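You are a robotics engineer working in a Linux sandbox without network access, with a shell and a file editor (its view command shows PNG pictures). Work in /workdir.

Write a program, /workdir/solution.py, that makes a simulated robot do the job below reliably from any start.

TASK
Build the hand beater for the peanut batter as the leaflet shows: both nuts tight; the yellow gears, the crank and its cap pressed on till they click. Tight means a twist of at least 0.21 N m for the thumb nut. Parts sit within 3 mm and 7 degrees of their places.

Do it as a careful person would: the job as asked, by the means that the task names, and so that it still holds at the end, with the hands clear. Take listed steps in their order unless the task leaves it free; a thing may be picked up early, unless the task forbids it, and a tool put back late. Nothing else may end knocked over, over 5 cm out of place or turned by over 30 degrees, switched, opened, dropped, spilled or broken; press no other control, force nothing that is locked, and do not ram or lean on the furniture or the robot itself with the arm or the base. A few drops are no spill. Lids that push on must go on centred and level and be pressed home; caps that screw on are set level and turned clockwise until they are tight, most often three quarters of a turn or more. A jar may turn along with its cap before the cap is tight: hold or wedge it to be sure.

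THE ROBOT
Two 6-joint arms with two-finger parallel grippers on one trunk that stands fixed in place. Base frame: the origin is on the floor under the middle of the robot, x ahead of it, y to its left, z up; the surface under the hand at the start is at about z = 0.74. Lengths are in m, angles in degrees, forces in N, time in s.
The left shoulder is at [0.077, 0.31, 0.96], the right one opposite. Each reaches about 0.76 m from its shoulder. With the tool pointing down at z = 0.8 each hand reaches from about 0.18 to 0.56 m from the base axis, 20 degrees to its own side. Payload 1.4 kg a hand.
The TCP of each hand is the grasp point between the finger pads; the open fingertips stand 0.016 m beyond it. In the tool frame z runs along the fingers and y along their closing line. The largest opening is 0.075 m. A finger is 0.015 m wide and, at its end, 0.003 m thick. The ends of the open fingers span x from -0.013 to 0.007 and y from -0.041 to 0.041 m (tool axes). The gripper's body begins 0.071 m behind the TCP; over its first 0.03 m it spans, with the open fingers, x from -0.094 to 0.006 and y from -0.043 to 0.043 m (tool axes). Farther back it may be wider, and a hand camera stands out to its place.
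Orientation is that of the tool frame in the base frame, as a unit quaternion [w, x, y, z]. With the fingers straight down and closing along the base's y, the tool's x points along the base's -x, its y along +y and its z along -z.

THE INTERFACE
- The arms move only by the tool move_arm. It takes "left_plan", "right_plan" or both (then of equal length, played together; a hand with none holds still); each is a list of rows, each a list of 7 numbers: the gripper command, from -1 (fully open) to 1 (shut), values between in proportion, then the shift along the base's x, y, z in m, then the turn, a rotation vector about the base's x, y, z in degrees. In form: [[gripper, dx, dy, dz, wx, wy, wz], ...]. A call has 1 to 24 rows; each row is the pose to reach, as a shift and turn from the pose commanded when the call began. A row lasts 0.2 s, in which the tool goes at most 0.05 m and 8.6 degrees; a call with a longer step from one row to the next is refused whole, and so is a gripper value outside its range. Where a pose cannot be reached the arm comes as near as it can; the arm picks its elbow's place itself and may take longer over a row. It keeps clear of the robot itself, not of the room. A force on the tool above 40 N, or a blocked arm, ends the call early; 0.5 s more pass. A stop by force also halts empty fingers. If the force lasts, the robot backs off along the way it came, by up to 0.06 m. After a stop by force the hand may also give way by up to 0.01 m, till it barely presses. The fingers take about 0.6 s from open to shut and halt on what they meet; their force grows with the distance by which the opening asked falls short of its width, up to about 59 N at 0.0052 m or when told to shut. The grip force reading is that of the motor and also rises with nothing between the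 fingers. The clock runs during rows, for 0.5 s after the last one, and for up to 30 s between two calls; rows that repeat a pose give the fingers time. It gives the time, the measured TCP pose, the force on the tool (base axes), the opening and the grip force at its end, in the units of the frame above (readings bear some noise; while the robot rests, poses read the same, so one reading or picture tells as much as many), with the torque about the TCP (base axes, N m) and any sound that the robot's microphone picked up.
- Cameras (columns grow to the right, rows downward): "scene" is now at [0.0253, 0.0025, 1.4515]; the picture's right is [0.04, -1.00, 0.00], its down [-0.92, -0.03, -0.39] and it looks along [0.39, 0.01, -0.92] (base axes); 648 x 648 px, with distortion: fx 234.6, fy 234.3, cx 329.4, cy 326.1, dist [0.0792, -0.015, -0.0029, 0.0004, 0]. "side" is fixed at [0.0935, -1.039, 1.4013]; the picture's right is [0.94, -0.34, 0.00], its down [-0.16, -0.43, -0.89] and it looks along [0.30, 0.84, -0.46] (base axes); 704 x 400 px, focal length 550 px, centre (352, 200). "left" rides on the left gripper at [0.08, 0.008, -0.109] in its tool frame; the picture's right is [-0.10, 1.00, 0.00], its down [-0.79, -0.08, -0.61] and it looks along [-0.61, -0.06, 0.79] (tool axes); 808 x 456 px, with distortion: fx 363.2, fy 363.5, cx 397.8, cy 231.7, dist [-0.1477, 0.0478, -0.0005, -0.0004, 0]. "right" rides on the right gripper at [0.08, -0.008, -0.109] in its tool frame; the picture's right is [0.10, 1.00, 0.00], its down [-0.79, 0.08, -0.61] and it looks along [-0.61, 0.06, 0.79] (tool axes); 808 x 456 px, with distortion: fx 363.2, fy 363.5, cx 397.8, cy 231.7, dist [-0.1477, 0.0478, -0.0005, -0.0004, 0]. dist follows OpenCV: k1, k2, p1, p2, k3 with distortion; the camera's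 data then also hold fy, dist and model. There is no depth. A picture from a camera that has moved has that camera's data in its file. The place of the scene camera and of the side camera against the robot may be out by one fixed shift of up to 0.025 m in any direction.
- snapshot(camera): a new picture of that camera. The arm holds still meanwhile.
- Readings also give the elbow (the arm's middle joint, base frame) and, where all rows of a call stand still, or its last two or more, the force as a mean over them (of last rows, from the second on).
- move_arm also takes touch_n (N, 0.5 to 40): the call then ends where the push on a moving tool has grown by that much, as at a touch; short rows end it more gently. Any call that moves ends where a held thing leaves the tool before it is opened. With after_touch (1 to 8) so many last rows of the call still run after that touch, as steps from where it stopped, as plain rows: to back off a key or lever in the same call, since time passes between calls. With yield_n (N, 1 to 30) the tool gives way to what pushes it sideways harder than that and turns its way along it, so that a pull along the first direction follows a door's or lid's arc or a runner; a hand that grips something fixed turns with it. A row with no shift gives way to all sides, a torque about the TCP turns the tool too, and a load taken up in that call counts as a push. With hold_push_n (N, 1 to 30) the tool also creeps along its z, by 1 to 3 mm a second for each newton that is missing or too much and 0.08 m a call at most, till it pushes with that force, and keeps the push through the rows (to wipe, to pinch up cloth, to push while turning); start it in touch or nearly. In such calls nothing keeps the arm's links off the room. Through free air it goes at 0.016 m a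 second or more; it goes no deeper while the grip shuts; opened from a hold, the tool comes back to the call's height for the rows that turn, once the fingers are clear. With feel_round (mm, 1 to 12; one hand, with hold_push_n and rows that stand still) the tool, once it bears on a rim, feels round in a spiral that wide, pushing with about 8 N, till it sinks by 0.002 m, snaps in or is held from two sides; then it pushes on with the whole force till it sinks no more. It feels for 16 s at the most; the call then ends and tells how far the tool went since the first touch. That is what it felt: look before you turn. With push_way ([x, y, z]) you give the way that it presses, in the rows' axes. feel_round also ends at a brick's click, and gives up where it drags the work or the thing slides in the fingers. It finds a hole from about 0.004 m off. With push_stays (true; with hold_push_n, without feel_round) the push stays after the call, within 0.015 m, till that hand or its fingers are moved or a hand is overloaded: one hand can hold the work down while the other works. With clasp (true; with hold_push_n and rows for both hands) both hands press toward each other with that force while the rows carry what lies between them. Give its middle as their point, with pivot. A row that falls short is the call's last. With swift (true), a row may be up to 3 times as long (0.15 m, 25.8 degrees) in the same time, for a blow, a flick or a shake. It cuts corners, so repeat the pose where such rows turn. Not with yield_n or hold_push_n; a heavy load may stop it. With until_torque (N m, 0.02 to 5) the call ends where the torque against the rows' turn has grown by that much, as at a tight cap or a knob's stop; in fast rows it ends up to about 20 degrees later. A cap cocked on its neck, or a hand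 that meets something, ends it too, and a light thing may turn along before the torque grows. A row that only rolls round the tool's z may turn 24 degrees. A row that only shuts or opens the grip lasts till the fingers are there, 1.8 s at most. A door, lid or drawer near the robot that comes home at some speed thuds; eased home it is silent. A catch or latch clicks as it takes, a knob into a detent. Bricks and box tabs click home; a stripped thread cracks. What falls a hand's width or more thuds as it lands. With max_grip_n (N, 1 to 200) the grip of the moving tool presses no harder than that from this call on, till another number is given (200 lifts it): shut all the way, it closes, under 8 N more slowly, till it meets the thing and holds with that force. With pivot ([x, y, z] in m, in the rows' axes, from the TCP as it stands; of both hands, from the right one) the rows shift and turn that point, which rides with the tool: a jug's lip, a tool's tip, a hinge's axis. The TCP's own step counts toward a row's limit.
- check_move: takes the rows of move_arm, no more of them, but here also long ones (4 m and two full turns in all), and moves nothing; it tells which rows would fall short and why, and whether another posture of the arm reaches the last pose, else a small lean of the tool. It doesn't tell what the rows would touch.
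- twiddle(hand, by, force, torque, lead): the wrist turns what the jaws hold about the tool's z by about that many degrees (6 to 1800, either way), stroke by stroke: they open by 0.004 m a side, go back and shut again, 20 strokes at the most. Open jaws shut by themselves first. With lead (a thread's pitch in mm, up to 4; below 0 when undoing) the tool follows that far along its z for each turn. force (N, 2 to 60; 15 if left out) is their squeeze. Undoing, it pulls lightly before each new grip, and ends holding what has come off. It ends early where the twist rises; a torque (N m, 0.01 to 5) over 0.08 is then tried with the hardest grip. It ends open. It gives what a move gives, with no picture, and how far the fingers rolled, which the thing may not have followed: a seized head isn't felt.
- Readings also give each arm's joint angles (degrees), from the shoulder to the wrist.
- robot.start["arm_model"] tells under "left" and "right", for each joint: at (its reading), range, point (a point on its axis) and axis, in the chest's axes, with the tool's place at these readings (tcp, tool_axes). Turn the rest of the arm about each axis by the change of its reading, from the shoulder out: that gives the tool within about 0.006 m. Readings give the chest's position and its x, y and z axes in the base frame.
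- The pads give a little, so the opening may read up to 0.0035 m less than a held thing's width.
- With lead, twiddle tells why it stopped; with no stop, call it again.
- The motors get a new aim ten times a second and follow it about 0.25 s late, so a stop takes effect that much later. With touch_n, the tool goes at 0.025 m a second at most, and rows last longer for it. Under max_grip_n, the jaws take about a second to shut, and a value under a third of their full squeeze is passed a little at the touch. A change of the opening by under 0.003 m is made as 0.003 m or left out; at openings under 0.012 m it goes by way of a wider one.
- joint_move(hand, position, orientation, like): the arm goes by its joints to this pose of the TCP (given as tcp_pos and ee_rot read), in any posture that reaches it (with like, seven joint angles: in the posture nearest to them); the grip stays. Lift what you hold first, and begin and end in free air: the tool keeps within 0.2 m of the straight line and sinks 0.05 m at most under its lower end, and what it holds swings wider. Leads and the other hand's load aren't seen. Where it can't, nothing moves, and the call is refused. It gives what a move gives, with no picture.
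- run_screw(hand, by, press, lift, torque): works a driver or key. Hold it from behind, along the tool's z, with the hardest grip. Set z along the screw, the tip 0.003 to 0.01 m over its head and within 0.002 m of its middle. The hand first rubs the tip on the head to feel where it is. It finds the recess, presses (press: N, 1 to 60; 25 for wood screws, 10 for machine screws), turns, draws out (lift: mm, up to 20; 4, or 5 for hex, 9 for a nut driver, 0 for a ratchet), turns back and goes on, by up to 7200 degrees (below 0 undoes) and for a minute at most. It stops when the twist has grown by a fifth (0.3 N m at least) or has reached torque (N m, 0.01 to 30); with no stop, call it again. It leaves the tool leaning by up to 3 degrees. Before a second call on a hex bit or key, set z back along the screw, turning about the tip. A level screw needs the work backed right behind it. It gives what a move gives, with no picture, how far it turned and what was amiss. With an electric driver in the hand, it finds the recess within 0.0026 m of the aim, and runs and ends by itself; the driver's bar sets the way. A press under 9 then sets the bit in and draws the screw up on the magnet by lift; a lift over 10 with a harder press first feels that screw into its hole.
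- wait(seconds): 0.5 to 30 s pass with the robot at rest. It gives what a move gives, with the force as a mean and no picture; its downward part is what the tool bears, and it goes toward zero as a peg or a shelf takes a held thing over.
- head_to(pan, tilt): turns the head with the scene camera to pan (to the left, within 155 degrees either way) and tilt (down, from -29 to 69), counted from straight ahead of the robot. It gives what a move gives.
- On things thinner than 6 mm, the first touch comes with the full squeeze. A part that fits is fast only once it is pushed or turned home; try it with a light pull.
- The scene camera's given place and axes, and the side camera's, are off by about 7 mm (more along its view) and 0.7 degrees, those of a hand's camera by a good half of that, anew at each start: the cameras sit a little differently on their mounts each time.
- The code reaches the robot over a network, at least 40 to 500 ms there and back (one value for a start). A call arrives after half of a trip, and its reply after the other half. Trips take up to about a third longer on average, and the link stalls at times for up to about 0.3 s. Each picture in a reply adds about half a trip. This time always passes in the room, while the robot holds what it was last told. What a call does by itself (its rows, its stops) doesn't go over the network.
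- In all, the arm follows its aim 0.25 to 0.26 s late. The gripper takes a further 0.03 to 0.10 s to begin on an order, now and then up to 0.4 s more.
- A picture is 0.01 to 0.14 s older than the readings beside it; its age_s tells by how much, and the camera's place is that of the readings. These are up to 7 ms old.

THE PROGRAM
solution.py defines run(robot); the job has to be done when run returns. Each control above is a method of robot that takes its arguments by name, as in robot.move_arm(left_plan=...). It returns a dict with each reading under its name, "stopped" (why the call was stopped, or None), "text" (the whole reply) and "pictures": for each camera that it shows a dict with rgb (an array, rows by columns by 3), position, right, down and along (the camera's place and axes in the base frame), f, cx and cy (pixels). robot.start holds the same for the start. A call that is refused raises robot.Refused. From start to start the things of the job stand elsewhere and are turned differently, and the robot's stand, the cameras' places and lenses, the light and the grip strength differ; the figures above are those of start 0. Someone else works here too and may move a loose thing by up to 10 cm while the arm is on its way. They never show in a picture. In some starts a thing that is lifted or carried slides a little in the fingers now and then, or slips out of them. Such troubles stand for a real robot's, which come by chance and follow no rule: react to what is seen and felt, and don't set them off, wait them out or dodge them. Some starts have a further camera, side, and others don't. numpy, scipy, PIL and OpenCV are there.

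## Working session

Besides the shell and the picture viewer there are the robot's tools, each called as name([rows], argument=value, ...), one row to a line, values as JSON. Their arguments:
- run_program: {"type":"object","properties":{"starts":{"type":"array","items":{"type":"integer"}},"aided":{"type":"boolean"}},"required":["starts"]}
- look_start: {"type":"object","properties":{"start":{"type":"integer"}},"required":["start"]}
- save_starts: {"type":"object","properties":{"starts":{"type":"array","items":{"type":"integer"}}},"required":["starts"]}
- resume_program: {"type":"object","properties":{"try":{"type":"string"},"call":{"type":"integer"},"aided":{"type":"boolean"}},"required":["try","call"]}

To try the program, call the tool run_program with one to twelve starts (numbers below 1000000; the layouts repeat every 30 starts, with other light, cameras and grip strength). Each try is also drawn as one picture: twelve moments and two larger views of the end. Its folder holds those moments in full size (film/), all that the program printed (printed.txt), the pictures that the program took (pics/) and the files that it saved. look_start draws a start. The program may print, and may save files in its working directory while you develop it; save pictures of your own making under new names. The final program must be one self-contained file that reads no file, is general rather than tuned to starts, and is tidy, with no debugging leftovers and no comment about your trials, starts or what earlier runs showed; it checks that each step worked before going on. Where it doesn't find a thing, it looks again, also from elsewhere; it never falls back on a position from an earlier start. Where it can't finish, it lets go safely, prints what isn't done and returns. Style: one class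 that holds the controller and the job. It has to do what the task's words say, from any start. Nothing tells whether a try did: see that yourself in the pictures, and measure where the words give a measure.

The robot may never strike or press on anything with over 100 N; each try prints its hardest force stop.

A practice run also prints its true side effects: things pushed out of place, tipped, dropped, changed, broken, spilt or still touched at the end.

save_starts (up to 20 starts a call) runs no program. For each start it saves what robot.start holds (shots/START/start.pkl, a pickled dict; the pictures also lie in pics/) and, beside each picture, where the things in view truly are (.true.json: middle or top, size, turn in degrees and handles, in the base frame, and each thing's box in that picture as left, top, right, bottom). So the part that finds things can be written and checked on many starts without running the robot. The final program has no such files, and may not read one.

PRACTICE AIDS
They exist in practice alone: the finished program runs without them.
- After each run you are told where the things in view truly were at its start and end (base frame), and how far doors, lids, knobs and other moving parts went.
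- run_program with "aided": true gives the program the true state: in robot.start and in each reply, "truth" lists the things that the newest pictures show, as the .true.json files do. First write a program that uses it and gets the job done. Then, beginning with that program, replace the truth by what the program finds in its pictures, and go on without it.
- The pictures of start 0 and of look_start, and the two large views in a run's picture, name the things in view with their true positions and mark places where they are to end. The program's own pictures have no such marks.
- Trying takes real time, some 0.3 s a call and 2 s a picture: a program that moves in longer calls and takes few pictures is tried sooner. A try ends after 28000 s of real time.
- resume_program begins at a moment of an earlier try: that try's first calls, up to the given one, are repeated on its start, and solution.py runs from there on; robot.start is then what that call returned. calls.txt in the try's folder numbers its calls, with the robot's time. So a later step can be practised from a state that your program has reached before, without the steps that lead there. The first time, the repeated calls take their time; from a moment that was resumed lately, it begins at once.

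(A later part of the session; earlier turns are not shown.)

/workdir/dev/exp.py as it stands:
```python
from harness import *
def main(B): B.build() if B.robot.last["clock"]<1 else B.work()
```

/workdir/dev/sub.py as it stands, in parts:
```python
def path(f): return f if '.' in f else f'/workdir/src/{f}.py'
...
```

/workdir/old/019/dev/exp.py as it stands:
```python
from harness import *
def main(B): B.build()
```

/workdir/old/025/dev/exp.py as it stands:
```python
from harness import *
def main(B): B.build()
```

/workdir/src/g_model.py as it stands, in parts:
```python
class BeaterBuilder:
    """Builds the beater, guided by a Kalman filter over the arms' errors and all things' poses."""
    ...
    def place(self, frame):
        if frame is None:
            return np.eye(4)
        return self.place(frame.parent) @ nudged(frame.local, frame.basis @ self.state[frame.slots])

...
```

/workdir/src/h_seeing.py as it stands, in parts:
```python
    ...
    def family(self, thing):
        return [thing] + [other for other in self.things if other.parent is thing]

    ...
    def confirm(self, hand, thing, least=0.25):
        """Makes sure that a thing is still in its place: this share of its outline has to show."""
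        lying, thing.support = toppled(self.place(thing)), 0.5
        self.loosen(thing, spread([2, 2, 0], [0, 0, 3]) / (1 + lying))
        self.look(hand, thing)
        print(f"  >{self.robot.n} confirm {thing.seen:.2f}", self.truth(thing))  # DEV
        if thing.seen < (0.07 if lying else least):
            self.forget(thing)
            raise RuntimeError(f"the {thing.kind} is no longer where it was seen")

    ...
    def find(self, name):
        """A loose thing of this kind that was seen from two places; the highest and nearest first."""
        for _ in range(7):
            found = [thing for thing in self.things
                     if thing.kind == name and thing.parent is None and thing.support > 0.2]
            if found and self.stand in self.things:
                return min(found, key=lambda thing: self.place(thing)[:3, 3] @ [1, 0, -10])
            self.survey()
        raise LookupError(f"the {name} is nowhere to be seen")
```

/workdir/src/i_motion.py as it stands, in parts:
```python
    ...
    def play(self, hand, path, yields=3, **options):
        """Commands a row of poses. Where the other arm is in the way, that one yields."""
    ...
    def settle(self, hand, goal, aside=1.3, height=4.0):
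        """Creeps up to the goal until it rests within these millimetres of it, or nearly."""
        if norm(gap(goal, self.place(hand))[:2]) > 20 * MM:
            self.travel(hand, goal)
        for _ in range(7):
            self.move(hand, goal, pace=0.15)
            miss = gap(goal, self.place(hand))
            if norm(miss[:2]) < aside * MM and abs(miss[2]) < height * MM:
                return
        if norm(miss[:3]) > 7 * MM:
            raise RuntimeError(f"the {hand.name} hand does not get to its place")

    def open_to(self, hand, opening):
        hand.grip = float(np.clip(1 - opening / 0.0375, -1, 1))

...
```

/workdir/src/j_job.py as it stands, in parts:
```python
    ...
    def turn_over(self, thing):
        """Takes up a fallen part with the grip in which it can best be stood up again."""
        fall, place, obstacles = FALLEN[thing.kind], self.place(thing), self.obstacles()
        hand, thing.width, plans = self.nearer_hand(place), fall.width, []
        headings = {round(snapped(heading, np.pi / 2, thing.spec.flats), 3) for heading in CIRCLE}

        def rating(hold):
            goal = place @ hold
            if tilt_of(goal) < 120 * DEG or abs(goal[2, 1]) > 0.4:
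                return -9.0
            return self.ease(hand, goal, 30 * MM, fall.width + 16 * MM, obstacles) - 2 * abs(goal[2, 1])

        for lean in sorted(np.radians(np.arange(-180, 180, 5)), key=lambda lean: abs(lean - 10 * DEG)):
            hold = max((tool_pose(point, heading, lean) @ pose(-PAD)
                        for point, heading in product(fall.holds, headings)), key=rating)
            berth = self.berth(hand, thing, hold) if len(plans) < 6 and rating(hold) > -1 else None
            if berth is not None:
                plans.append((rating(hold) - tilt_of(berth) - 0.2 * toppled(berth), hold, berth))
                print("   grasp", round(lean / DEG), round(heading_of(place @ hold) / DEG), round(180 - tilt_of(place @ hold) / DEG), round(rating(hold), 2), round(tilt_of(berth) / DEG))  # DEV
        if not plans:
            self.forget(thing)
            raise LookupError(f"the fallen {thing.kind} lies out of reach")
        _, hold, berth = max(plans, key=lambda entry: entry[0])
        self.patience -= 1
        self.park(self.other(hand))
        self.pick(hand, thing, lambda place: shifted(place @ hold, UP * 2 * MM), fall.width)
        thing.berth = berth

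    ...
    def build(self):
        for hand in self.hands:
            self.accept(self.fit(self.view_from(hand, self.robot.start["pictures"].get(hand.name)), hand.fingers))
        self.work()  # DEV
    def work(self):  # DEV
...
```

```bash
cd /workdir; cat > dev/sm.sh <<'E'
grep -E "DROP|STANDS|Setback|forget|berth|held|down|confirm|Traceback|Error|built|Not done|plan" /workdir/runs/$1/out.txt | cut -c1-130 | sed -E 's/true-est //; s/yaw [^ ]* //'
E
bash dev/sm.sh 031_start101
```

```text
  >17 confirm 0.48 [0.2 -1.0 -1.9] tilt 90 z [6 29] 
  >19 confirm 0.47 [-0.2 -1.5 -2.0] tilt 90 z [6 29] 
  >21 confirm 0.46 [-0.4 -1.3 -2.0] tilt 90 z [6 29] 
  >24 held crank [0.2 -0.4 0.2 2.1 0.5 1.4] [2.0 -0.6 -2.2] tilt 89 z [26 50] 
   #26 r 4r d[-1.2 -0.3 22.7 -0.1 0.2 0.1] z822.4 F[-1 1 2] T[-0.01 0.07 0.03] o0.0/45 lag[0.0 0.0 0.0 0.0 0.0 0.0] {'swift': Fals
   berth (array([ 0.39, -0.31,  0.75]), 0, 70)
Setback: the crank is not in the fingers
  > forget crank [57.5 135.7 -167.1] tilt 90 z [6 29] 
  >46 confirm 0.53 [-0.8 -1.5 -1.3] tilt 90 z [6 29] 
  >48 confirm 0.46 [-1.0 -1.8 -1.4] tilt 90 z [6 29] 
  >51 confirm 0.47 [-0.9 -0.5 -1.7] tilt 90 z [6 29] 
  >58 held crank [0.3 -0.2 0.4 0.8 1.6 1.2] [0.4 -1.0 -2.1] tilt 90 z [24 48] 
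   berth (array([ 0.39, -0.31,  0.75]), 8, 70)
  >73 down crank [-0.8 -1.4 1.0 -0.0 -0.1 -0.3] 
  > forget crank [1.6 2.8 -0.1] tilt 0 z [8 46] 
   plan crank right 0.26 [35.  0. 75.  4.]
  >90 confirm 0.57 [-0.1 -0.5 0.1] tilt 0 z [8 46] 
  >92 confirm 0.56 [0.1 -0.4 0.2] tilt 0 z [8 46] 
  >94 confirm 0.54 [0.2 -0.5 0.1] tilt 0 z [8 46] 
  >97 held crank [0.1 0.3 -0.3 -0.4 0.0 -0.6] [0.2 -0.7 -0.3] tilt 2 z [28 67] 
  >110 down crank [-0.3 -1.9 0.5 0.0 -0.0 -0.2] 
   plan cap right 1.11 [30.  0.  0. 45.]
  >119 confirm 0.79 [0.3 0.1 -0.4] tilt 0 z [8 22] 
  >121 confirm 0.75 [-0.4 -0.1 -0.4] tilt 0 z [8 22] 
  >126 confirm 0.68 [-1.3 -0.4 -0.4] tilt 0 z [8 22] 
  >129 held cap [0.1 0.1 -0.4 -0.2 -0.4 0.2] [-0.7 0.2 -0.8] tilt 1 z [26 40] 
  >140 down cap [-0.6 -0.2 0.9 -0.1 -0.5 -0.1] 
The beater is built.
```

```bash
cd /workdir; grep -vE "^   (near|tried)" runs/031_start101/out.txt | sed -n '8,75p' | sed "s/{'swift': False}//" | cut -c1-190 | grep -E "grasp|#(2[0-6]|4[7-9]|5[0-8]) r"
```

```text
   grasp -35 20 55 0.22 0
   grasp -40 20 50 0.2 0
   grasp -45 20 45 0.21 8
   grasp -50 20 40 0.24 15
   grasp -55 20 35 0.21 15
   grasp -60 20 30 0.12 89
   #20 r 5r d[-0.6 0.4 -16.1 0.2 -0.4 0.2] z778.1 F[-0 0 2] T[-0.03 0.03 -0.03] o39.0/0 lag[1.6 -0.2 2.0 -0.3 -0.1 -0.5]  {'stops so far': '1, the hardest at 40 N'}
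   #22 r 2r d[0.0 0.0 0.0 0.0 0.0 0.0] z778.2 F[-0 0 2] T[0.02 0.01 -0.04] o19.9/58 lag[1.5 0.0 2.1 -0.3 -0.2 -0.1]  {'stops so far': '1, the hardest at 40 N'}
   #23 r 5r d[0.1 -0.3 25.7 -0.1 0.2 0.2] z798.9 F[2 0 -2] T[0.03 -0.05 -0.02] o19.9/58 lag[-0.7 -0.2 -2.8 -0.3 -0.0 -0.2]  {'stops so far': '1, the hardest at 40 N'}
   #26 r 4r d[-1.2 -0.3 22.7 -0.1 0.2 0.1] z822.4 F[-1 1 2] T[-0.01 0.07 0.03] o0.0/45 lag[0.0 0.0 0.0 0.0 0.0 0.0]  {'stopped': 'stopped in row 4 (right hand): the held thing left the tool;
   grasp -40 47 50 0.2 8
   grasp -45 47 45 0.21 8
   grasp -50 47 40 0.24 15
   grasp -55 47 35 0.21 15
   grasp -60 47 30 0.12 89
   grasp -65 47 27 0.05 89
   #47 r 4r d[-1.7 -0.4 -31.1 0.4 -0.8 0.0] z791.6 F[0 0 0] T[-0.04 -0.01 0.00] o38.6/0 lag[2.8 1.1 3.4 0.0 -0.2 -0.1]  {'stops so far': '1, the hardest at 40 N'}
   #49 r 5r d[-0.8 -0.6 -16.6 0.0 -0.0 -0.1] z776.3 F[-0 -0 3] T[-0.01 0.03 -0.02] o38.6/0 lag[4.5 1.8 4.7 0.2 -0.6 -0.1]  {'stops so far': '1, the hardest at 40 N'}
   #50 r 2r d[-1.1 -0.2 -0.6 -0.1 0.2 0.0] z774.8 F[-1 0 2] T[0.01 0.02 -0.02] o38.6/0 lag[2.9 1.5 3.8 0.2 -0.5 0.1]  {'stops so far': '1, the hardest at 40 N'}
   #52 r 3r d[2.5 1.9 0.3 -0.1 -0.0 -1.3] z773.5 F[-2 -1 1] T[-0.02 0.02 0.04] o38.6/0 lag[0.4 -0.5 2.2 0.4 -0.1 0.5]  {'stops so far': '1, the hardest at 40 N'}
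   #53 r 2r d[0.5 2.0 0.6 -0.1 -0.1 -0.0] z773.4 F[-0 -0 2] T[-0.03 0.01 0.02] o38.6/0 lag[-0.1 -1.7 1.5 -0.1 0.0 0.2]  {'stops so far': '1, the hardest at 40 N'}
```

```bash
cd /workdir; grep -H "left the tool" runs/0*/out.txt | sed "s/{'swift': False}//" | cut -c1-200 | sed -E 's/F\[.*lag\[[^]]*\]//' | head -20
```

```text
runs/017_start1/out.txt:   #542 r 13r d[-5.8 8.3 0.6 0.0 0.8 -135.1] z899.7  {'swift': True} {'stopped': 'stopped in row 9 (right ha
runs/017_start2/out.txt:   #536 r 13r d[0.9 8.5 1.6 -2.5 -2.5 -135.2] z894.7  {'swift': True} {'stopped': 'stopped in row 12 (right ha
runs/017_start2/out.txt:   #561 r 13r d[1.5 8.0 1.4 -3.8 -0.6 -135.2] z896.1  {'swift': True} {'stopped': 'stopped in row 9 (right hand
runs/017_start6/out.txt:   #411 l 13r d[1.4 10.2 0.1 4.4 -2.5 -135.2] z898.4  {'swift': True} {'stopped': 'stopped in row 12 (left ha
runs/017_start6/out.txt:   #555 r 13r d[-8.9 3.2 2.3 0.0 -2.6 -135.6] z897.4  {'swift': True} {'stopped': 'stopped in row 8 (right han
runs/025_start61/out.txt:   #116 r 18r d[-76.1 267.1 127.3 0.6 -0.9 4.6] z905.3   {'stopped': 'stopped in row 5 (right hand): the held
runs/025_start86/out.txt:   #288 r 18r d[-11.1 259.2 130.2 0.7 -2.4 21.5] z921.6   {'stopped': 'stopped in row 5 (right hand): the hel
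runs/027_start62/out.txt:   #23 l 18r d[32.5 -282.1 123.9 4.5 -2.9 -44.6] z912.3   {'stopped': 'stopped in row 4 (left hand): the held
runs/031_start101/out.txt:   #26 r 4r d[-1.2 -0.3 22.7 -0.1 0.2 0.1] z822.4   {'stopped': 'stopped in row 4 (right hand): the held thin
```

```bash
cd /workdir; cat > dev/exp_slip.py <<'E'
from harness import *
# practice only: lets go of three kinds of part once, early in the carry
def main(B,kinds=None,rows=(3,10)):
    s=int(os.getcwd().split('start')[-1]); rng=np.random.default_rng(s); K=list(PARTS); play=BeaterBuilder.play
    todo=list(kinds if kinds is not None else [K[(s+d)%10] for d in (0,3,7)]); skip={k for k in todo if len(PARTS[k].seats)>1 and rng.random()<.5}
    def slipping(self,hand,path,yields=3,**o):
        held=self.family(hand)[1:]
        if held and held[0].kind in todo and norm(gap(path[-1],hand.aim)[:2])>.06:
            th=held[0]
            if th.kind in skip: skip.remove(th.kind)
            else:
                todo.remove(th.kind); k=min(rng.integers(*rows),len(path)-3); play(self,hand,path[:k]); self.open_to(hand,th.width+(.03 if th.kind=='bowl' else .008)); play(self,hand,path[k:k+2]); hand.grip=1.0
                print('== DROP',th.kind,k,B.place(th)[:3,3]); B.patience=18
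                return play(self,hand,[hand.aim]*2)
        return play(self,hand,path,yields,**o)
    BeaterBuilder.play=slipping
    B.build() if B.robot.last["clock"]<1 else B.work()
E
echo 'from exp_slip import main' > dev/exp.py
```

```text
(no output)
```

run_program(starts=[200,201,202,203,204,205,206,207,208,209], aided=true)

```text
start 200: the program ran to its end; ended at 1230 s after 673 calls; force stops 0; side effects: none; picture: runs/032_start200/film.png
truly, at the start (base frame, m): beater stand middle [0.481, 0.066, 0.808], turned -92.0 degrees; beater bowl middle [0.412, 0.374, 0.778], turned -87.0 degrees; gear deck middle [0.605, -0.19, 0.771], turned -90.0 degrees; spacer sleeve middle [0.512, 0.274, 0.781], turned -87.0 degrees; beater whisk middle [0.599, 0.344, 0.795], turned -87.0 degrees; spacer sleeve middle [0.452, 0.271, 0.781], turned -87.0 degrees; beater whisk middle [0.602, 0.279, 0.795], turned -87.0 degrees; large gear middle [0.462, -0.125, 0.778], turned -90.0 degrees; gear bridge middle [0.53, -0.19, 0.767], turned -90.0 degrees; small gear middle [0.387, -0.115, 0.758], turned -90.0 degrees; thumb nut middle [0.387, -0.255, 0.755], turned -90.0 degrees; small gear middle [0.387, -0.185, 0.758], turned -90.0 degrees; thumb nut middle [0.387, -0.315, 0.755], turned -90.0 degrees; beater crank middle [0.462, -0.233, 0.767], turned -90.0 degrees; hub cap middle [0.462, -0.315, 0.755], turned -90.0 degrees; whisk tray middle [0.487, 0.373, 0.778], turned -87.0 degrees
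truly, at the end (base frame, m): beater stand middle [0.48, 0.066, 0.808], turned -92.0 degrees; beater bowl middle [0.48, 0.066, 0.782], turned -129.0 degrees; gear deck middle [0.48, 0.065, 0.831], turned -93.0 degrees; spacer sleeve middle [0.484, 0.145, 0.785], turned -163.0 degrees; beater whisk middle [0.478, 0.029, 0.805], turned -117.0 degrees; spacer sleeve middle [0.476, -0.015, 0.785], turned -149.0 degrees; beater whisk middle [0.481, 0.103, 0.805], turned -119.0 degrees; large gear middle [0.48, 0.065, 0.857], turned -74.0 degrees; gear bridge middle [0.48, 0.065, 0.845], turned -93.0 degrees; small gear middle [0.478, 0.029, 0.846], turned -62.0 degrees; thumb nut middle [0.483, 0.146, 0.871], turned -69.0 degrees; small gear middle [0.481, 0.103, 0.846], turned -62.0 degrees; thumb nut middle [0.476, -0.014, 0.871], turned -79.0 degrees; beater crank middle [0.479, 0.041, 0.894], turned -93.0 degrees; hub cap middle [0.48, 0.064, 0.901], turned -45.0 degrees; whisk tray middle [0.487, 0.373, 0.778], turned -87.0 degrees
real 2434 cpu 261 calls 673 pics 200

start 201: the program ran to its end; ended at 1309 s after 665 calls; force stops 0; side effects: none; picture: runs/032_start201/film.png
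truly, at the start (base frame, m): beater stand middle [0.501, 0.05, 0.808], turned -88.0 degrees; beater bowl middle [0.417, 0.372, 0.778], turned -94.0 degrees; gear deck middle [0.605, -0.19, 0.771], turned -90.0 degrees; spacer sleeve middle [0.505, 0.261, 0.781], turned -94.0 degrees; beater whisk middle [0.599, 0.32, 0.795], turned -94.0 degrees; spacer sleeve middle [0.445, 0.265, 0.781], turned -94.0 degrees; beater whisk middle [0.595, 0.255, 0.795], turned -94.0 degrees; large gear middle [0.462, -0.125, 0.778], turned -90.0 degrees; gear bridge middle [0.53, -0.19, 0.767], turned -90.0 degrees; small gear middle [0.387, -0.115, 0.758], turned -90.0 degrees; thumb nut middle [0.387, -0.255, 0.755], turned -90.0 degrees; small gear middle [0.387, -0.185, 0.758], turned -90.0 degrees; thumb nut middle [0.387, -0.315, 0.755], turned -90.0 degrees; beater crank middle [0.462, -0.233, 0.767], turned -90.0 degrees; hub cap middle [0.462, -0.315, 0.755], turned -90.0 degrees; gear tray middle [0.497, -0.21, 0.749], turned -90.0 degrees
truly, at the end (base frame, m): beater stand middle [0.501, 0.05, 0.808], turned -88.0 degrees; beater bowl middle [0.501, 0.051, 0.782], turned -124.0 degrees; gear deck middle [0.501, 0.05, 0.831], turned -89.0 degrees; spacer sleeve middle [0.503, -0.03, 0.785], turned -155.0 degrees; beater whisk middle [0.5, 0.088, 0.805], turned -124.0 degrees; spacer sleeve middle [0.499, 0.13, 0.785], turned -159.0 degrees; beater whisk middle [0.502, 0.013, 0.805], turned -124.0 degrees; large gear middle [0.501, 0.049, 0.857], turned -69.0 degrees; gear bridge middle [0.502, 0.05, 0.845], turned -88.0 degrees; small gear middle [0.502, 0.013, 0.846], turned -88.0 degrees; thumb nut middle [0.499, 0.13, 0.871], turned -70.0 degrees; small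 gear middle [0.5, 0.088, 0.846], turned -59.0 degrees; thumb nut middle [0.504, -0.03, 0.871], turned -85.0 degrees; beater crank middle [0.502, 0.026, 0.894], turned -88.0 degrees; hub cap middle [0.501, 0.049, 0.901], turned -45.0 degrees; whisk tray middle [0.491, 0.362, 0.778], turned -94.0 degrees
real 2623 cpu 337 calls 665 pics 204

start 202: the program ran to its end; ended at 920 s after 406 calls; force stops 0; side effects: none; picture: runs/032_start202/film.png
truly, at the start (base frame, m): beater stand middle [0.497, 0.052, 0.808], turned -87.0 degrees; beater bowl middle [0.412, 0.377, 0.778], turned -85.0 degrees; gear deck middle [0.605, -0.19, 0.771], turned -90.0 degrees; spacer sleeve middle [0.516, 0.281, 0.781], turned -85.0 degrees; beater whisk middle [0.6, 0.354, 0.795], turned -85.0 degrees; spacer sleeve middle [0.457, 0.275, 0.781], turned -85.0 degrees; beater whisk middle [0.606, 0.289, 0.795], turned -85.0 degrees; large gear middle [0.462, -0.125, 0.778], turned -90.0 degrees; gear bridge middle [0.53, -0.19, 0.767], turned -90.0 degrees; small gear middle [0.387, -0.115, 0.758], turned -90.0 degrees; thumb nut middle [0.387, -0.255, 0.755], turned -90.0 degrees; small gear middle [0.387, -0.185, 0.758], turned -90.0 degrees; thumb nut middle [0.387, -0.315, 0.755], turned -90.0 degrees; beater crank middle [0.462, -0.233, 0.767], turned -90.0 degrees; hub cap middle [0.462, -0.315, 0.755], turned -90.0 degrees; whisk tray middle [0.488, 0.379, 0.778], turned -85.0 degrees
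truly, at the end (base frame, m): beater stand middle [0.497, 0.052, 0.808], turned -87.0 degrees; beater bowl middle [0.497, 0.053, 0.782], turned -112.0 degrees; gear deck middle [0.498, 0.052, 0.831], turned -87.0 degrees; spacer sleeve middle [0.493, 0.132, 0.785], turned -161.0 degrees; beater whisk middle [0.5, 0.014, 0.805], turned -113.0 degrees; spacer sleeve middle [0.502, -0.027, 0.785], turned -146.0 degrees; beater whisk middle [0.496, 0.09, 0.805], turned -114.0 degrees; large gear middle [0.48, -0.128, 0.779], turned -96.0 degrees; gear bridge middle [0.506, -0.196, 0.761], turned -97.0 degrees; small gear middle [0.5, 0.014, 0.846], turned -86.0 degrees; thumb nut middle [0.382, -0.256, 0.755], turned -91.0 degrees; small gear middle [0.496, 0.09, 0.846], turned -57.0 degrees; thumb nut middle [0.38, -0.317, 0.755], turned -91.0 degrees; beater crank middle [0.455, -0.235, 0.767], turned -92.0 degrees; hub cap middle [0.456, -0.318, 0.755], turned -88.0 degrees; whisk tray middle [0.487, 0.378, 0.778], turned -85.0 degrees
real 1530 cpu 321 calls 406 pics 178

start 203: the program ran to its end; ended at 315 s after 139 calls; force stops 0; side effects: none; picture: runs/032_start203/film.png
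truly, at the start (base frame, m): beater stand middle [0.498, 0.076, 0.808], turned -108.0 degrees; beater bowl middle [0.426, 0.379, 0.778], turned -91.0 degrees; gear deck middle [0.605, -0.19, 0.771], turned -90.0 degrees; spacer sleeve middle [0.519, 0.272, 0.781], turned -91.0 degrees; beater whisk middle [0.61, 0.336, 0.795], turned -91.0 degrees; spacer sleeve middle [0.459, 0.273, 0.781], turned -91.0 degrees; beater whisk middle [0.609, 0.271, 0.795], turned -91.0 degrees; large gear middle [0.462, -0.125, 0.778], turned -90.0 degrees; gear bridge middle [0.53, -0.19, 0.767], turned -90.0 degrees; small gear middle [0.387, -0.115, 0.758], turned -90.0 degrees; thumb nut middle [0.387, -0.255, 0.755], turned -90.0 degrees; small gear middle [0.387, -0.185, 0.758], turned -90.0 degrees; thumb nut middle [0.387, -0.315, 0.755], turned -90.0 degrees; beater crank middle [0.462, -0.233, 0.767], turned -90.0 degrees; hub cap middle [0.462, -0.315, 0.755], turned -90.0 degrees; gear tray middle [0.497, -0.21, 0.749], turned -90.0 degrees
truly, at the end (base frame, m): beater stand middle [0.498, 0.076, 0.808], turned -108.0 degrees; beater bowl middle [0.396, 0.301, 0.807], turned -107.0 degrees; gear deck middle [0.605, -0.19, 0.771], turned -90.0 degrees; spacer sleeve middle [0.519, 0.272, 0.781], turned -91.0 degrees; beater whisk middle [0.61, 0.336, 0.795], turned -91.0 degrees; spacer sleeve middle [0.459, 0.273, 0.781], turned -92.0 degrees; beater whisk middle [0.609, 0.271, 0.795], turned -91.0 degrees; large gear middle [0.462, -0.125, 0.778], turned -90.0 degrees; gear bridge middle [0.53, -0.19, 0.767], turned -90.0 degrees; small gear middle [0.387, -0.115, 0.758], turned -90.0 degrees; thumb nut middle [0.387, -0.255, 0.755], turned -90.0 degrees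; small gear middle [0.387, -0.185, 0.758], turned -90.0 degrees; thumb nut middle [0.387, -0.315, 0.755], turned -90.0 degrees; beater crank middle [0.462, -0.233, 0.767], turned -90.0 degrees; hub cap middle [0.462, -0.315, 0.755], turned -90.0 degrees; whisk tray middle [0.501, 0.373, 0.778], turned -91.0 degrees
real 719 cpu 171 calls 139 pics 76

start 204: the program ran to its end; ended at 415 s after 207 calls; force stops 0; side effects: none; picture: runs/032_start204/film.png
truly, at the start (base frame, m): beater stand middle [0.493, 0.06, 0.808], turned -100.0 degrees; beater bowl middle [0.427, 0.354, 0.778], turned -90.0 degrees; gear deck middle [0.605, -0.19, 0.771], turned -90.0 degrees; spacer sleeve middle [0.523, 0.25, 0.781], turned -90.0 degrees; beater whisk middle [0.612, 0.315, 0.795], turned -90.0 degrees; spacer sleeve middle [0.463, 0.249, 0.781], turned -90.0 degrees; beater whisk middle [0.612, 0.25, 0.795], turned -90.0 degrees; large gear middle [0.462, -0.125, 0.778], turned -90.0 degrees; gear bridge middle [0.53, -0.19, 0.767], turned -90.0 degrees; small gear middle [0.387, -0.115, 0.758], turned -90.0 degrees; thumb nut middle [0.387, -0.255, 0.755], turned -90.0 degrees; small gear middle [0.387, -0.185, 0.758], turned -90.0 degrees; thumb nut middle [0.387, -0.315, 0.755], turned -90.0 degrees; beater crank middle [0.462, -0.233, 0.767], turned -90.0 degrees; hub cap middle [0.462, -0.315, 0.755], turned -90.0 degrees; whisk tray middle [0.502, 0.349, 0.778], turned -90.0 degrees
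truly, at the end (base frame, m): beater stand middle [0.493, 0.06, 0.808], turned -100.0 degrees; beater bowl middle [0.493, 0.06, 0.782], turned -134.0 degrees; gear deck middle [0.605, -0.19, 0.771], turned -90.0 degrees; spacer sleeve middle [0.479, -0.02, 0.785], turned -149.0 degrees; beater whisk middle [0.612, 0.315, 0.795], turned -90.0 degrees; spacer sleeve middle [0.432, 0.251, 0.756], turned -176.0 degrees; beater whisk middle [0.612, 0.25, 0.795], turned -90.0 degrees; large gear middle [0.462, -0.125, 0.778], turned -90.0 degrees; gear bridge middle [0.53, -0.19, 0.767], turned -90.0 degrees; small gear middle [0.387, -0.115, 0.758], turned -90.0 degrees; thumb nut middle [0.387, -0.255, 0.755], turned -90.0 degrees; small gear middle [0.387, -0.185, 0.758], turned -90.0 degrees; thumb nut middle [0.387, -0.315, 0.755], turned -90.0 degrees; beater crank middle [0.462, -0.233, 0.767], turned -90.0 degrees; hub cap middle [0.462, -0.315, 0.755], turned -90.0 degrees; whisk tray middle [0.502, 0.35, 0.778], turned -90.0 degrees
real 773 cpu 129 calls 207 pics 103

start 205: the program ran to its end; ended at 1377 s after 667 calls; force stops 0; side effects: none; picture: runs/032_start205/film.png
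truly, at the start (base frame, m): beater stand middle [0.497, 0.074, 0.808], turned -98.0 degrees; beater bowl middle [0.425, 0.363, 0.778], turned -91.0 degrees; gear deck middle [0.605, -0.19, 0.771], turned -90.0 degrees; spacer sleeve middle [0.519, 0.257, 0.781], turned -91.0 degrees; beater whisk middle [0.609, 0.321, 0.795], turned -91.0 degrees; spacer sleeve middle [0.459, 0.257, 0.781], turned -91.0 degrees; beater whisk middle [0.609, 0.256, 0.795], turned -91.0 degrees; large gear middle [0.462, -0.125, 0.778], turned -90.0 degrees; gear bridge middle [0.53, -0.19, 0.767], turned -90.0 degrees; small gear middle [0.387, -0.115, 0.758], turned -90.0 degrees; thumb nut middle [0.387, -0.255, 0.755], turned -90.0 degrees; small gear middle [0.387, -0.185, 0.758], turned -90.0 degrees; thumb nut middle [0.387, -0.315, 0.755], turned -90.0 degrees; beater crank middle [0.462, -0.233, 0.767], turned -90.0 degrees; hub cap middle [0.462, -0.315, 0.755], turned -90.0 degrees; whisk tray middle [0.5, 0.357, 0.778], turned -91.0 degrees
truly, at the end (base frame, m): beater stand middle [0.495, 0.075, 0.808], turned -99.0 degrees; beater bowl middle [0.496, 0.076, 0.782], turned -136.0 degrees; gear deck middle [0.495, 0.074, 0.831], turned -99.0 degrees; spacer sleeve middle [0.508, 0.154, 0.785], turned -100.0 degrees; beater whisk middle [0.501, 0.111, 0.805], turned -126.0 degrees; spacer sleeve middle [0.482, -0.004, 0.785], turned -164.0 degrees; beater whisk middle [0.489, 0.038, 0.805], turned -90.0 degrees; large gear middle [0.495, 0.074, 0.857], turned -141.0 degrees; gear bridge middle [0.496, 0.074, 0.845], turned -99.0 degrees; small gear middle [0.489, 0.038, 0.846], turned -69.0 degrees; thumb nut middle [0.483, -0.004, 0.871], turned -92.0 degrees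; small gear middle [0.501, 0.111, 0.846], turned -69.0 degrees; thumb nut middle [0.508, 0.154, 0.871], turned -65.0 degrees; beater crank middle [0.491, 0.05, 0.894], turned -99.0 degrees; hub cap middle [0.495, 0.073, 0.901], turned -45.0 degrees; whisk tray middle [0.499, 0.357, 0.778], turned -91.0 degrees
real 2670 cpu 355 calls 667 pics 203

start 206: the program ran to its end; ended at 3614 s after 1743 calls; force stops 0; side effects: none; picture: runs/032_start206/film.png
truly, at the start (base frame, m): beater stand middle [0.506, 0.073, 0.808], turned -69.0 degrees; beater bowl middle [0.413, 0.361, 0.778], turned -86.0 degrees; gear deck middle [0.605, -0.19, 0.771], turned -90.0 degrees; spacer sleeve middle [0.515, 0.264, 0.781], turned -86.0 degrees; beater whisk middle [0.6, 0.336, 0.795], turned -86.0 degrees; spacer sleeve middle [0.456, 0.259, 0.781], turned -86.0 degrees; beater whisk middle [0.605, 0.271, 0.795], turned -86.0 degrees; large gear middle [0.462, -0.125, 0.778], turned -90.0 degrees; gear bridge middle [0.53, -0.19, 0.767], turned -90.0 degrees; small gear middle [0.387, -0.115, 0.758], turned -90.0 degrees; thumb nut middle [0.387, -0.255, 0.755], turned -90.0 degrees; small gear middle [0.387, -0.185, 0.758], turned -90.0 degrees; thumb nut middle [0.387, -0.315, 0.755], turned -90.0 degrees; beater crank middle [0.462, -0.233, 0.767], turned -90.0 degrees; hub cap middle [0.462, -0.315, 0.755], turned -90.0 degrees; whisk tray middle [0.488, 0.362, 0.778], turned -86.0 degrees
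truly, at the end (base frame, m): beater stand middle [0.505, 0.071, 0.808], turned -69.0 degrees; beater bowl middle [0.505, 0.071, 0.782], turned -115.0 degrees; gear deck middle [0.505, 0.072, 0.831], turned -69.0 degrees; spacer sleeve middle [0.477, 0.146, 0.785], turned -145.0 degrees; beater whisk middle [0.492, 0.108, 0.805], turned 127.0 degrees; spacer sleeve middle [0.534, -0.003, 0.785], turned -133.0 degrees; beater whisk middle [0.518, 0.037, 0.805], turned -168.0 degrees; large gear middle [0.505, 0.071, 0.857], turned -68.0 degrees; gear bridge middle [0.506, 0.071, 0.845], turned -69.0 degrees; small gear middle [0.518, 0.037, 0.846], turned -99.0 degrees; thumb nut middle [0.477, 0.146, 0.871], turned -112.0 degrees; small gear middle [0.492, 0.108, 0.846], turned -70.0 degrees; thumb nut middle [0.533, -0.004, 0.871], turned -78.0 degrees; beater crank middle [0.515, 0.049, 0.894], turned -67.0 degrees; hub cap middle [0.422, -0.308, 0.755], turned 104.0 degrees; whisk tray middle [0.49, 0.362, 0.778], turned -86.0 degrees
real 5662 cpu 958 calls 1743 pics 566

start 207: the program ran to its end; ended at 358 s after 206 calls; force stops 0; side effects: none; picture: runs/032_start207/film.png
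truly, at the start (base frame, m): beater stand middle [0.495, 0.057, 0.808], turned -96.0 degrees; beater bowl middle [0.428, 0.382, 0.778], turned -90.0 degrees; gear deck middle [0.605, -0.19, 0.771], turned -90.0 degrees; spacer sleeve middle [0.523, 0.277, 0.781], turned -90.0 degrees; beater whisk middle [0.613, 0.342, 0.795], turned -90.0 degrees; spacer sleeve middle [0.463, 0.277, 0.781], turned -90.0 degrees; beater whisk middle [0.613, 0.277, 0.795], turned -90.0 degrees; large gear middle [0.462, -0.125, 0.778], turned -90.0 degrees; gear bridge middle [0.53, -0.19, 0.767], turned -90.0 degrees; small gear middle [0.387, -0.115, 0.758], turned -90.0 degrees; thumb nut middle [0.387, -0.255, 0.755], turned -90.0 degrees; small gear middle [0.387, -0.185, 0.758], turned -90.0 degrees; thumb nut middle [0.387, -0.315, 0.755], turned -90.0 degrees; beater crank middle [0.462, -0.233, 0.767], turned -90.0 degrees; hub cap middle [0.462, -0.315, 0.755], turned -90.0 degrees; gear tray middle [0.497, -0.21, 0.749], turned -90.0 degrees
truly, at the end (base frame, m): beater stand middle [0.495, 0.057, 0.808], turned -96.0 degrees; beater bowl middle [0.495, 0.057, 0.782], turned -142.0 degrees; gear deck middle [0.605, -0.19, 0.771], turned -90.0 degrees; spacer sleeve middle [0.486, -0.022, 0.785], turned -149.0 degrees; beater whisk middle [0.613, 0.342, 0.795], turned -90.0 degrees; spacer sleeve middle [0.42, 0.194, 0.748], turned 40.0 degrees; beater whisk middle [0.613, 0.277, 0.795], turned -90.0 degrees; large gear middle [0.462, -0.125, 0.778], turned -90.0 degrees; gear bridge middle [0.53, -0.19, 0.767], turned -90.0 degrees; small gear middle [0.387, -0.115, 0.758], turned -90.0 degrees; thumb nut middle [0.387, -0.255, 0.755], turned -90.0 degrees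; small gear middle [0.387, -0.185, 0.758], turned -90.0 degrees; thumb nut middle [0.387, -0.315, 0.755], turned -90.0 degrees; beater crank middle [0.462, -0.233, 0.767], turned -90.0 degrees; hub cap middle [0.462, -0.315, 0.755], turned -90.0 degrees; gear tray middle [0.497, -0.21, 0.749], turned -90.0 degrees
real 732 cpu 117 calls 206 pics 101

start 208: the program ran to its end; ended at 1904 s after 819 calls; force stops 0; side effects: beat crank on the floor; picture: runs/032_start208/film.png
truly, at the start (base frame, m): beater stand middle [0.495, 0.061, 0.808], turned -88.0 degrees; beater bowl middle [0.417, 0.357, 0.778], turned -91.0 degrees; gear deck middle [0.604, -0.191, 0.771], turned -88.0 degrees; spacer sleeve middle [0.511, 0.251, 0.781], turned -91.0 degrees; beater whisk middle [0.601, 0.315, 0.795], turned -91.0 degrees; spacer sleeve middle [0.451, 0.251, 0.781], turned -91.0 degrees; beater whisk middle [0.601, 0.25, 0.795], turned -91.0 degrees; large gear middle [0.459, -0.13, 0.778], turned -88.0 degrees; gear bridge middle [0.529, -0.193, 0.767], turned -88.0 degrees; small gear middle [0.384, -0.123, 0.758], turned -88.0 degrees; thumb nut middle [0.388, -0.263, 0.755], turned -88.0 degrees; small gear middle [0.386, -0.193, 0.758], turned -88.0 degrees; thumb nut middle [0.39, -0.323, 0.755], turned -88.0 degrees; beater crank middle [0.462, -0.239, 0.767], turned -88.0 degrees; hub cap middle [0.464, -0.32, 0.755], turned -88.0 degrees; whisk tray middle [0.492, 0.351, 0.778], turned -91.0 degrees
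truly, at the end (base frame, m): beater stand middle [0.493, 0.059, 0.808], turned -89.0 degrees; beater bowl middle [0.493, 0.06, 0.782], turned -120.0 degrees; gear deck middle [0.492, 0.059, 0.831], turned -89.0 degrees; spacer sleeve middle [0.494, -0.021, 0.785], turned -153.0 degrees; beater whisk middle [0.492, 0.097, 0.805], turned -122.0 degrees; spacer sleeve middle [0.491, 0.14, 0.785], turned -148.0 degrees; beater whisk middle [0.494, 0.022, 0.805], turned -122.0 degrees; large gear middle [0.492, 0.059, 0.856], turned -68.0 degrees; gear bridge middle [0.493, 0.059, 0.845], turned -89.0 degrees; small gear middle [0.492, 0.097, 0.846], turned -89.0 degrees; thumb nut middle [0.491, 0.139, 0.871], turned -74.0 degrees; small gear middle [0.494, 0.022, 0.846], turned -89.0 degrees; thumb nut middle [0.495, -0.021, 0.871], turned -134.0 degrees; beater crank middle [-0.263, -0.207, 0.01], turned -123.0 degrees; hub cap middle [0.464, -0.32, 0.755], turned -88.0 degrees; whisk tray middle [0.491, 0.351, 0.778], turned -91.0 degrees
real 3699 cpu 933 calls 819 pics 247

start 209: the program ran to its end; ended at 973 s after 435 calls; force stops 0; side effects: none; picture: runs/032_start209/film.png
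truly, at the start (base frame, m): beater stand middle [0.494, 0.028, 0.808], turned -97.0 degrees; beater bowl middle [0.42, 0.309, 0.778], turned -93.0 degrees; gear deck middle [0.605, -0.24, 0.771], turned -90.0 degrees; spacer sleeve middle [0.51, 0.2, 0.781], turned -93.0 degrees; beater whisk middle [0.603, 0.261, 0.795], turned -93.0 degrees; spacer sleeve middle [0.45, 0.203, 0.781], turned -93.0 degrees; beater whisk middle [0.6, 0.196, 0.795], turned -93.0 degrees; large gear middle [0.462, -0.175, 0.778], turned -90.0 degrees; gear bridge middle [0.53, -0.24, 0.767], turned -90.0 degrees; small gear middle [0.387, -0.165, 0.758], turned -90.0 degrees; thumb nut middle [0.387, -0.305, 0.755], turned -90.0 degrees; small gear middle [0.387, -0.235, 0.758], turned -90.0 degrees; thumb nut middle [0.387, -0.365, 0.755], turned -90.0 degrees; beater crank middle [0.462, -0.283, 0.767], turned -90.0 degrees; hub cap middle [0.462, -0.365, 0.755], turned -90.0 degrees; gear tray middle [0.497, -0.26, 0.749], turned -90.0 degrees
truly, at the end (base frame, m): beater stand middle [0.494, 0.028, 0.808], turned -97.0 degrees; beater bowl middle [0.495, 0.028, 0.782], turned -137.0 degrees; gear deck middle [0.493, 0.027, 0.831], turned -97.0 degrees; spacer sleeve middle [0.504, 0.107, 0.785], turned -95.0 degrees; beater whisk middle [0.498, 0.065, 0.805], turned -126.0 degrees; spacer sleeve middle [0.484, -0.052, 0.785], turned -136.0 degrees; beater whisk middle [0.489, -0.01, 0.805], turned -109.0 degrees; large gear middle [0.493, 0.028, 0.856], turned -57.0 degrees; gear bridge middle [0.504, -0.243, 0.761], turned -92.0 degrees; small gear middle [0.498, 0.065, 0.846], turned -68.0 degrees; thumb nut middle [0.387, -0.305, 0.755], turned -90.0 degrees; small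 gear middle [0.489, -0.01, 0.846], turned -68.0 degrees; thumb nut middle [0.387, -0.365, 0.755], turned -90.0 degrees; beater crank middle [0.462, -0.283, 0.767], turned -90.0 degrees; hub cap middle [0.462, -0.365, 0.755], turned -90.0 degrees; whisk tray middle [0.494, 0.301, 0.778], turned -93.0 degrees
real 1648 cpu 338 calls 435 pics 194
```

```bash
cd /workdir; for s in 200 201 202 203 204 205 206 207 208 209; do echo "-- $s"; grep -E "DROP|Setback|berth|Traceback|built|CK setback" runs/032_start$s/out.txt | sed -E 's/Setback: the //; s/== CK setback call ([0-9]+).*/@\1/; s/== //; s/ *berth \(array/b/; s/ +/ /g' | tr '\n' ' ' | sed -E 's/is not in the fingers/NIF/g; s/is nowhere to be seen/NOWHERE/g; s/is no longer where it was seen/GONE/g; s/hand does not get to its place/STUCK/g; s/lies out of reach/OOR/g' | cut -c1-2600; echo; done
```

```text
-- 200
DROP bowl 5 [0.42 0.34 0.91] bowl NIF @24 DROP whisk 3 [0.59 0.32 0.97] whisk NIF @160 DROP nut 6 [ 0.4 -0.26 0.92] nut NIF @373 The beater is built. 

-- 201
DROP sleeve 9 [0.48 0.12 0.91] sleeve NIF @59 DROP yellow gear 6 [ 0.42 -0.06 0.91] yellow gear NIF @243 DROP crank 8 [ 0.48 -0.1 0.92] crank NIF @592 The beater is built. 

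-- 202
DROP deck 4 [ 0.62 -0.19 0.92] deck NIF @115 yellow gear GONE @259 blue gear NOWHERE @332 blue gear NOWHERE @368 blue gear NOWHERE @404 

-- 203
DROP bowl 9 [0.46 0.23 0.91] bowl NIF @24 bowl NOWHERE @65 bowl NOWHERE @101 bowl NOWHERE @137 

-- 204
DROP sleeve 7 [0.47 0.17 0.91] sleeve NIF @59 sleeve GONE @67 sleeve NOWHERE @133 sleeve NOWHERE @169 sleeve NOWHERE @205 

-- 205
DROP deck 6 [ 0.58 -0.14 0.91] deck NIF @105 DROP blue gear 9 [ 0.48 -0. 0.91] blue gear NIF @280 DROP crank 6 [ 0.46 -0.15 0.92] crank NIF @595 The beater is built. 

-- 206
DROP whisk 7 [0.57 0.22 0.97] whisk NIF @140 b([0.6 , 0.34, 0.82]), 0, 7) DROP bridge 5 [ 0.52 -0.16 0.92] bridge NIF @367 b([ 0.46, -0.21, 0.76]), 85, -11) b([ 0.38, -0.3 , 0.75]), 12, -40) b([ 0.51, -0.3 , 0.75]), 12, -80) DROP cap 4 [ 0.47 -0.31 0.94] cap NIF @934 b([ 0.42, -0.3 , 0.75]), 90, 80) b([ 0.42, -0.31, 0.75]), 15, -60)  berth False b([ 0.42, -0.31, 0.75]), 15, -80) b([ 0.43, -0.31, 0.75]), 90, -90) b([ 0.42, -0.31, 0.75]), 15, 50)  berth False b([ 0.43, -0.31, 0.75]), 30, -89) cap does not go on @1350 b([ 0.43, -0.31, 0.75]), 15, -94) b([ 0.43, -0.32, 0.75]), 90, -90) b([ 0.43, -0.31, 0.75]), 15, 30) b([ 0.43, -0.31, 0.75]), 90, 80) b([ 0.43, -0.31, 0.75]), 15, -80) b([ 0.43, -0.31, 0.75]), 90, -90) b([ 0.43, -0.31, 0.75]), 15, -100)  berth False b([ 0.43, -0.31, 0.75]), 15, 50) 

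-- 207
DROP bowl 8 [0.46 0.28 0.91] bowl NIF @25 sleeve NOWHERE @132 sleeve NOWHERE @168 sleeve NOWHERE @204 

-- 208
DROP sleeve 8 [0.49 0.15 0.91] sleeve NIF @53 DROP blue gear 7 [ 0.49 -0.06 0.91] blue gear NIF @290 nut does not come tight on the bridge @574 Setback: row 1 steps farther than a row can; nothing moved @682 right STUCK @717 b([ 0.41, -0.28, 0.75]), 15, -38) crank NIF @740 crank NOWHERE @781 crank NOWHERE @817 

-- 209
DROP deck 7 [ 0.58 -0.16 0.91] deck NIF @123 deck GONE @143 bridge NOWHERE @361 bridge NOWHERE @397 bridge NOWHERE @433 
```

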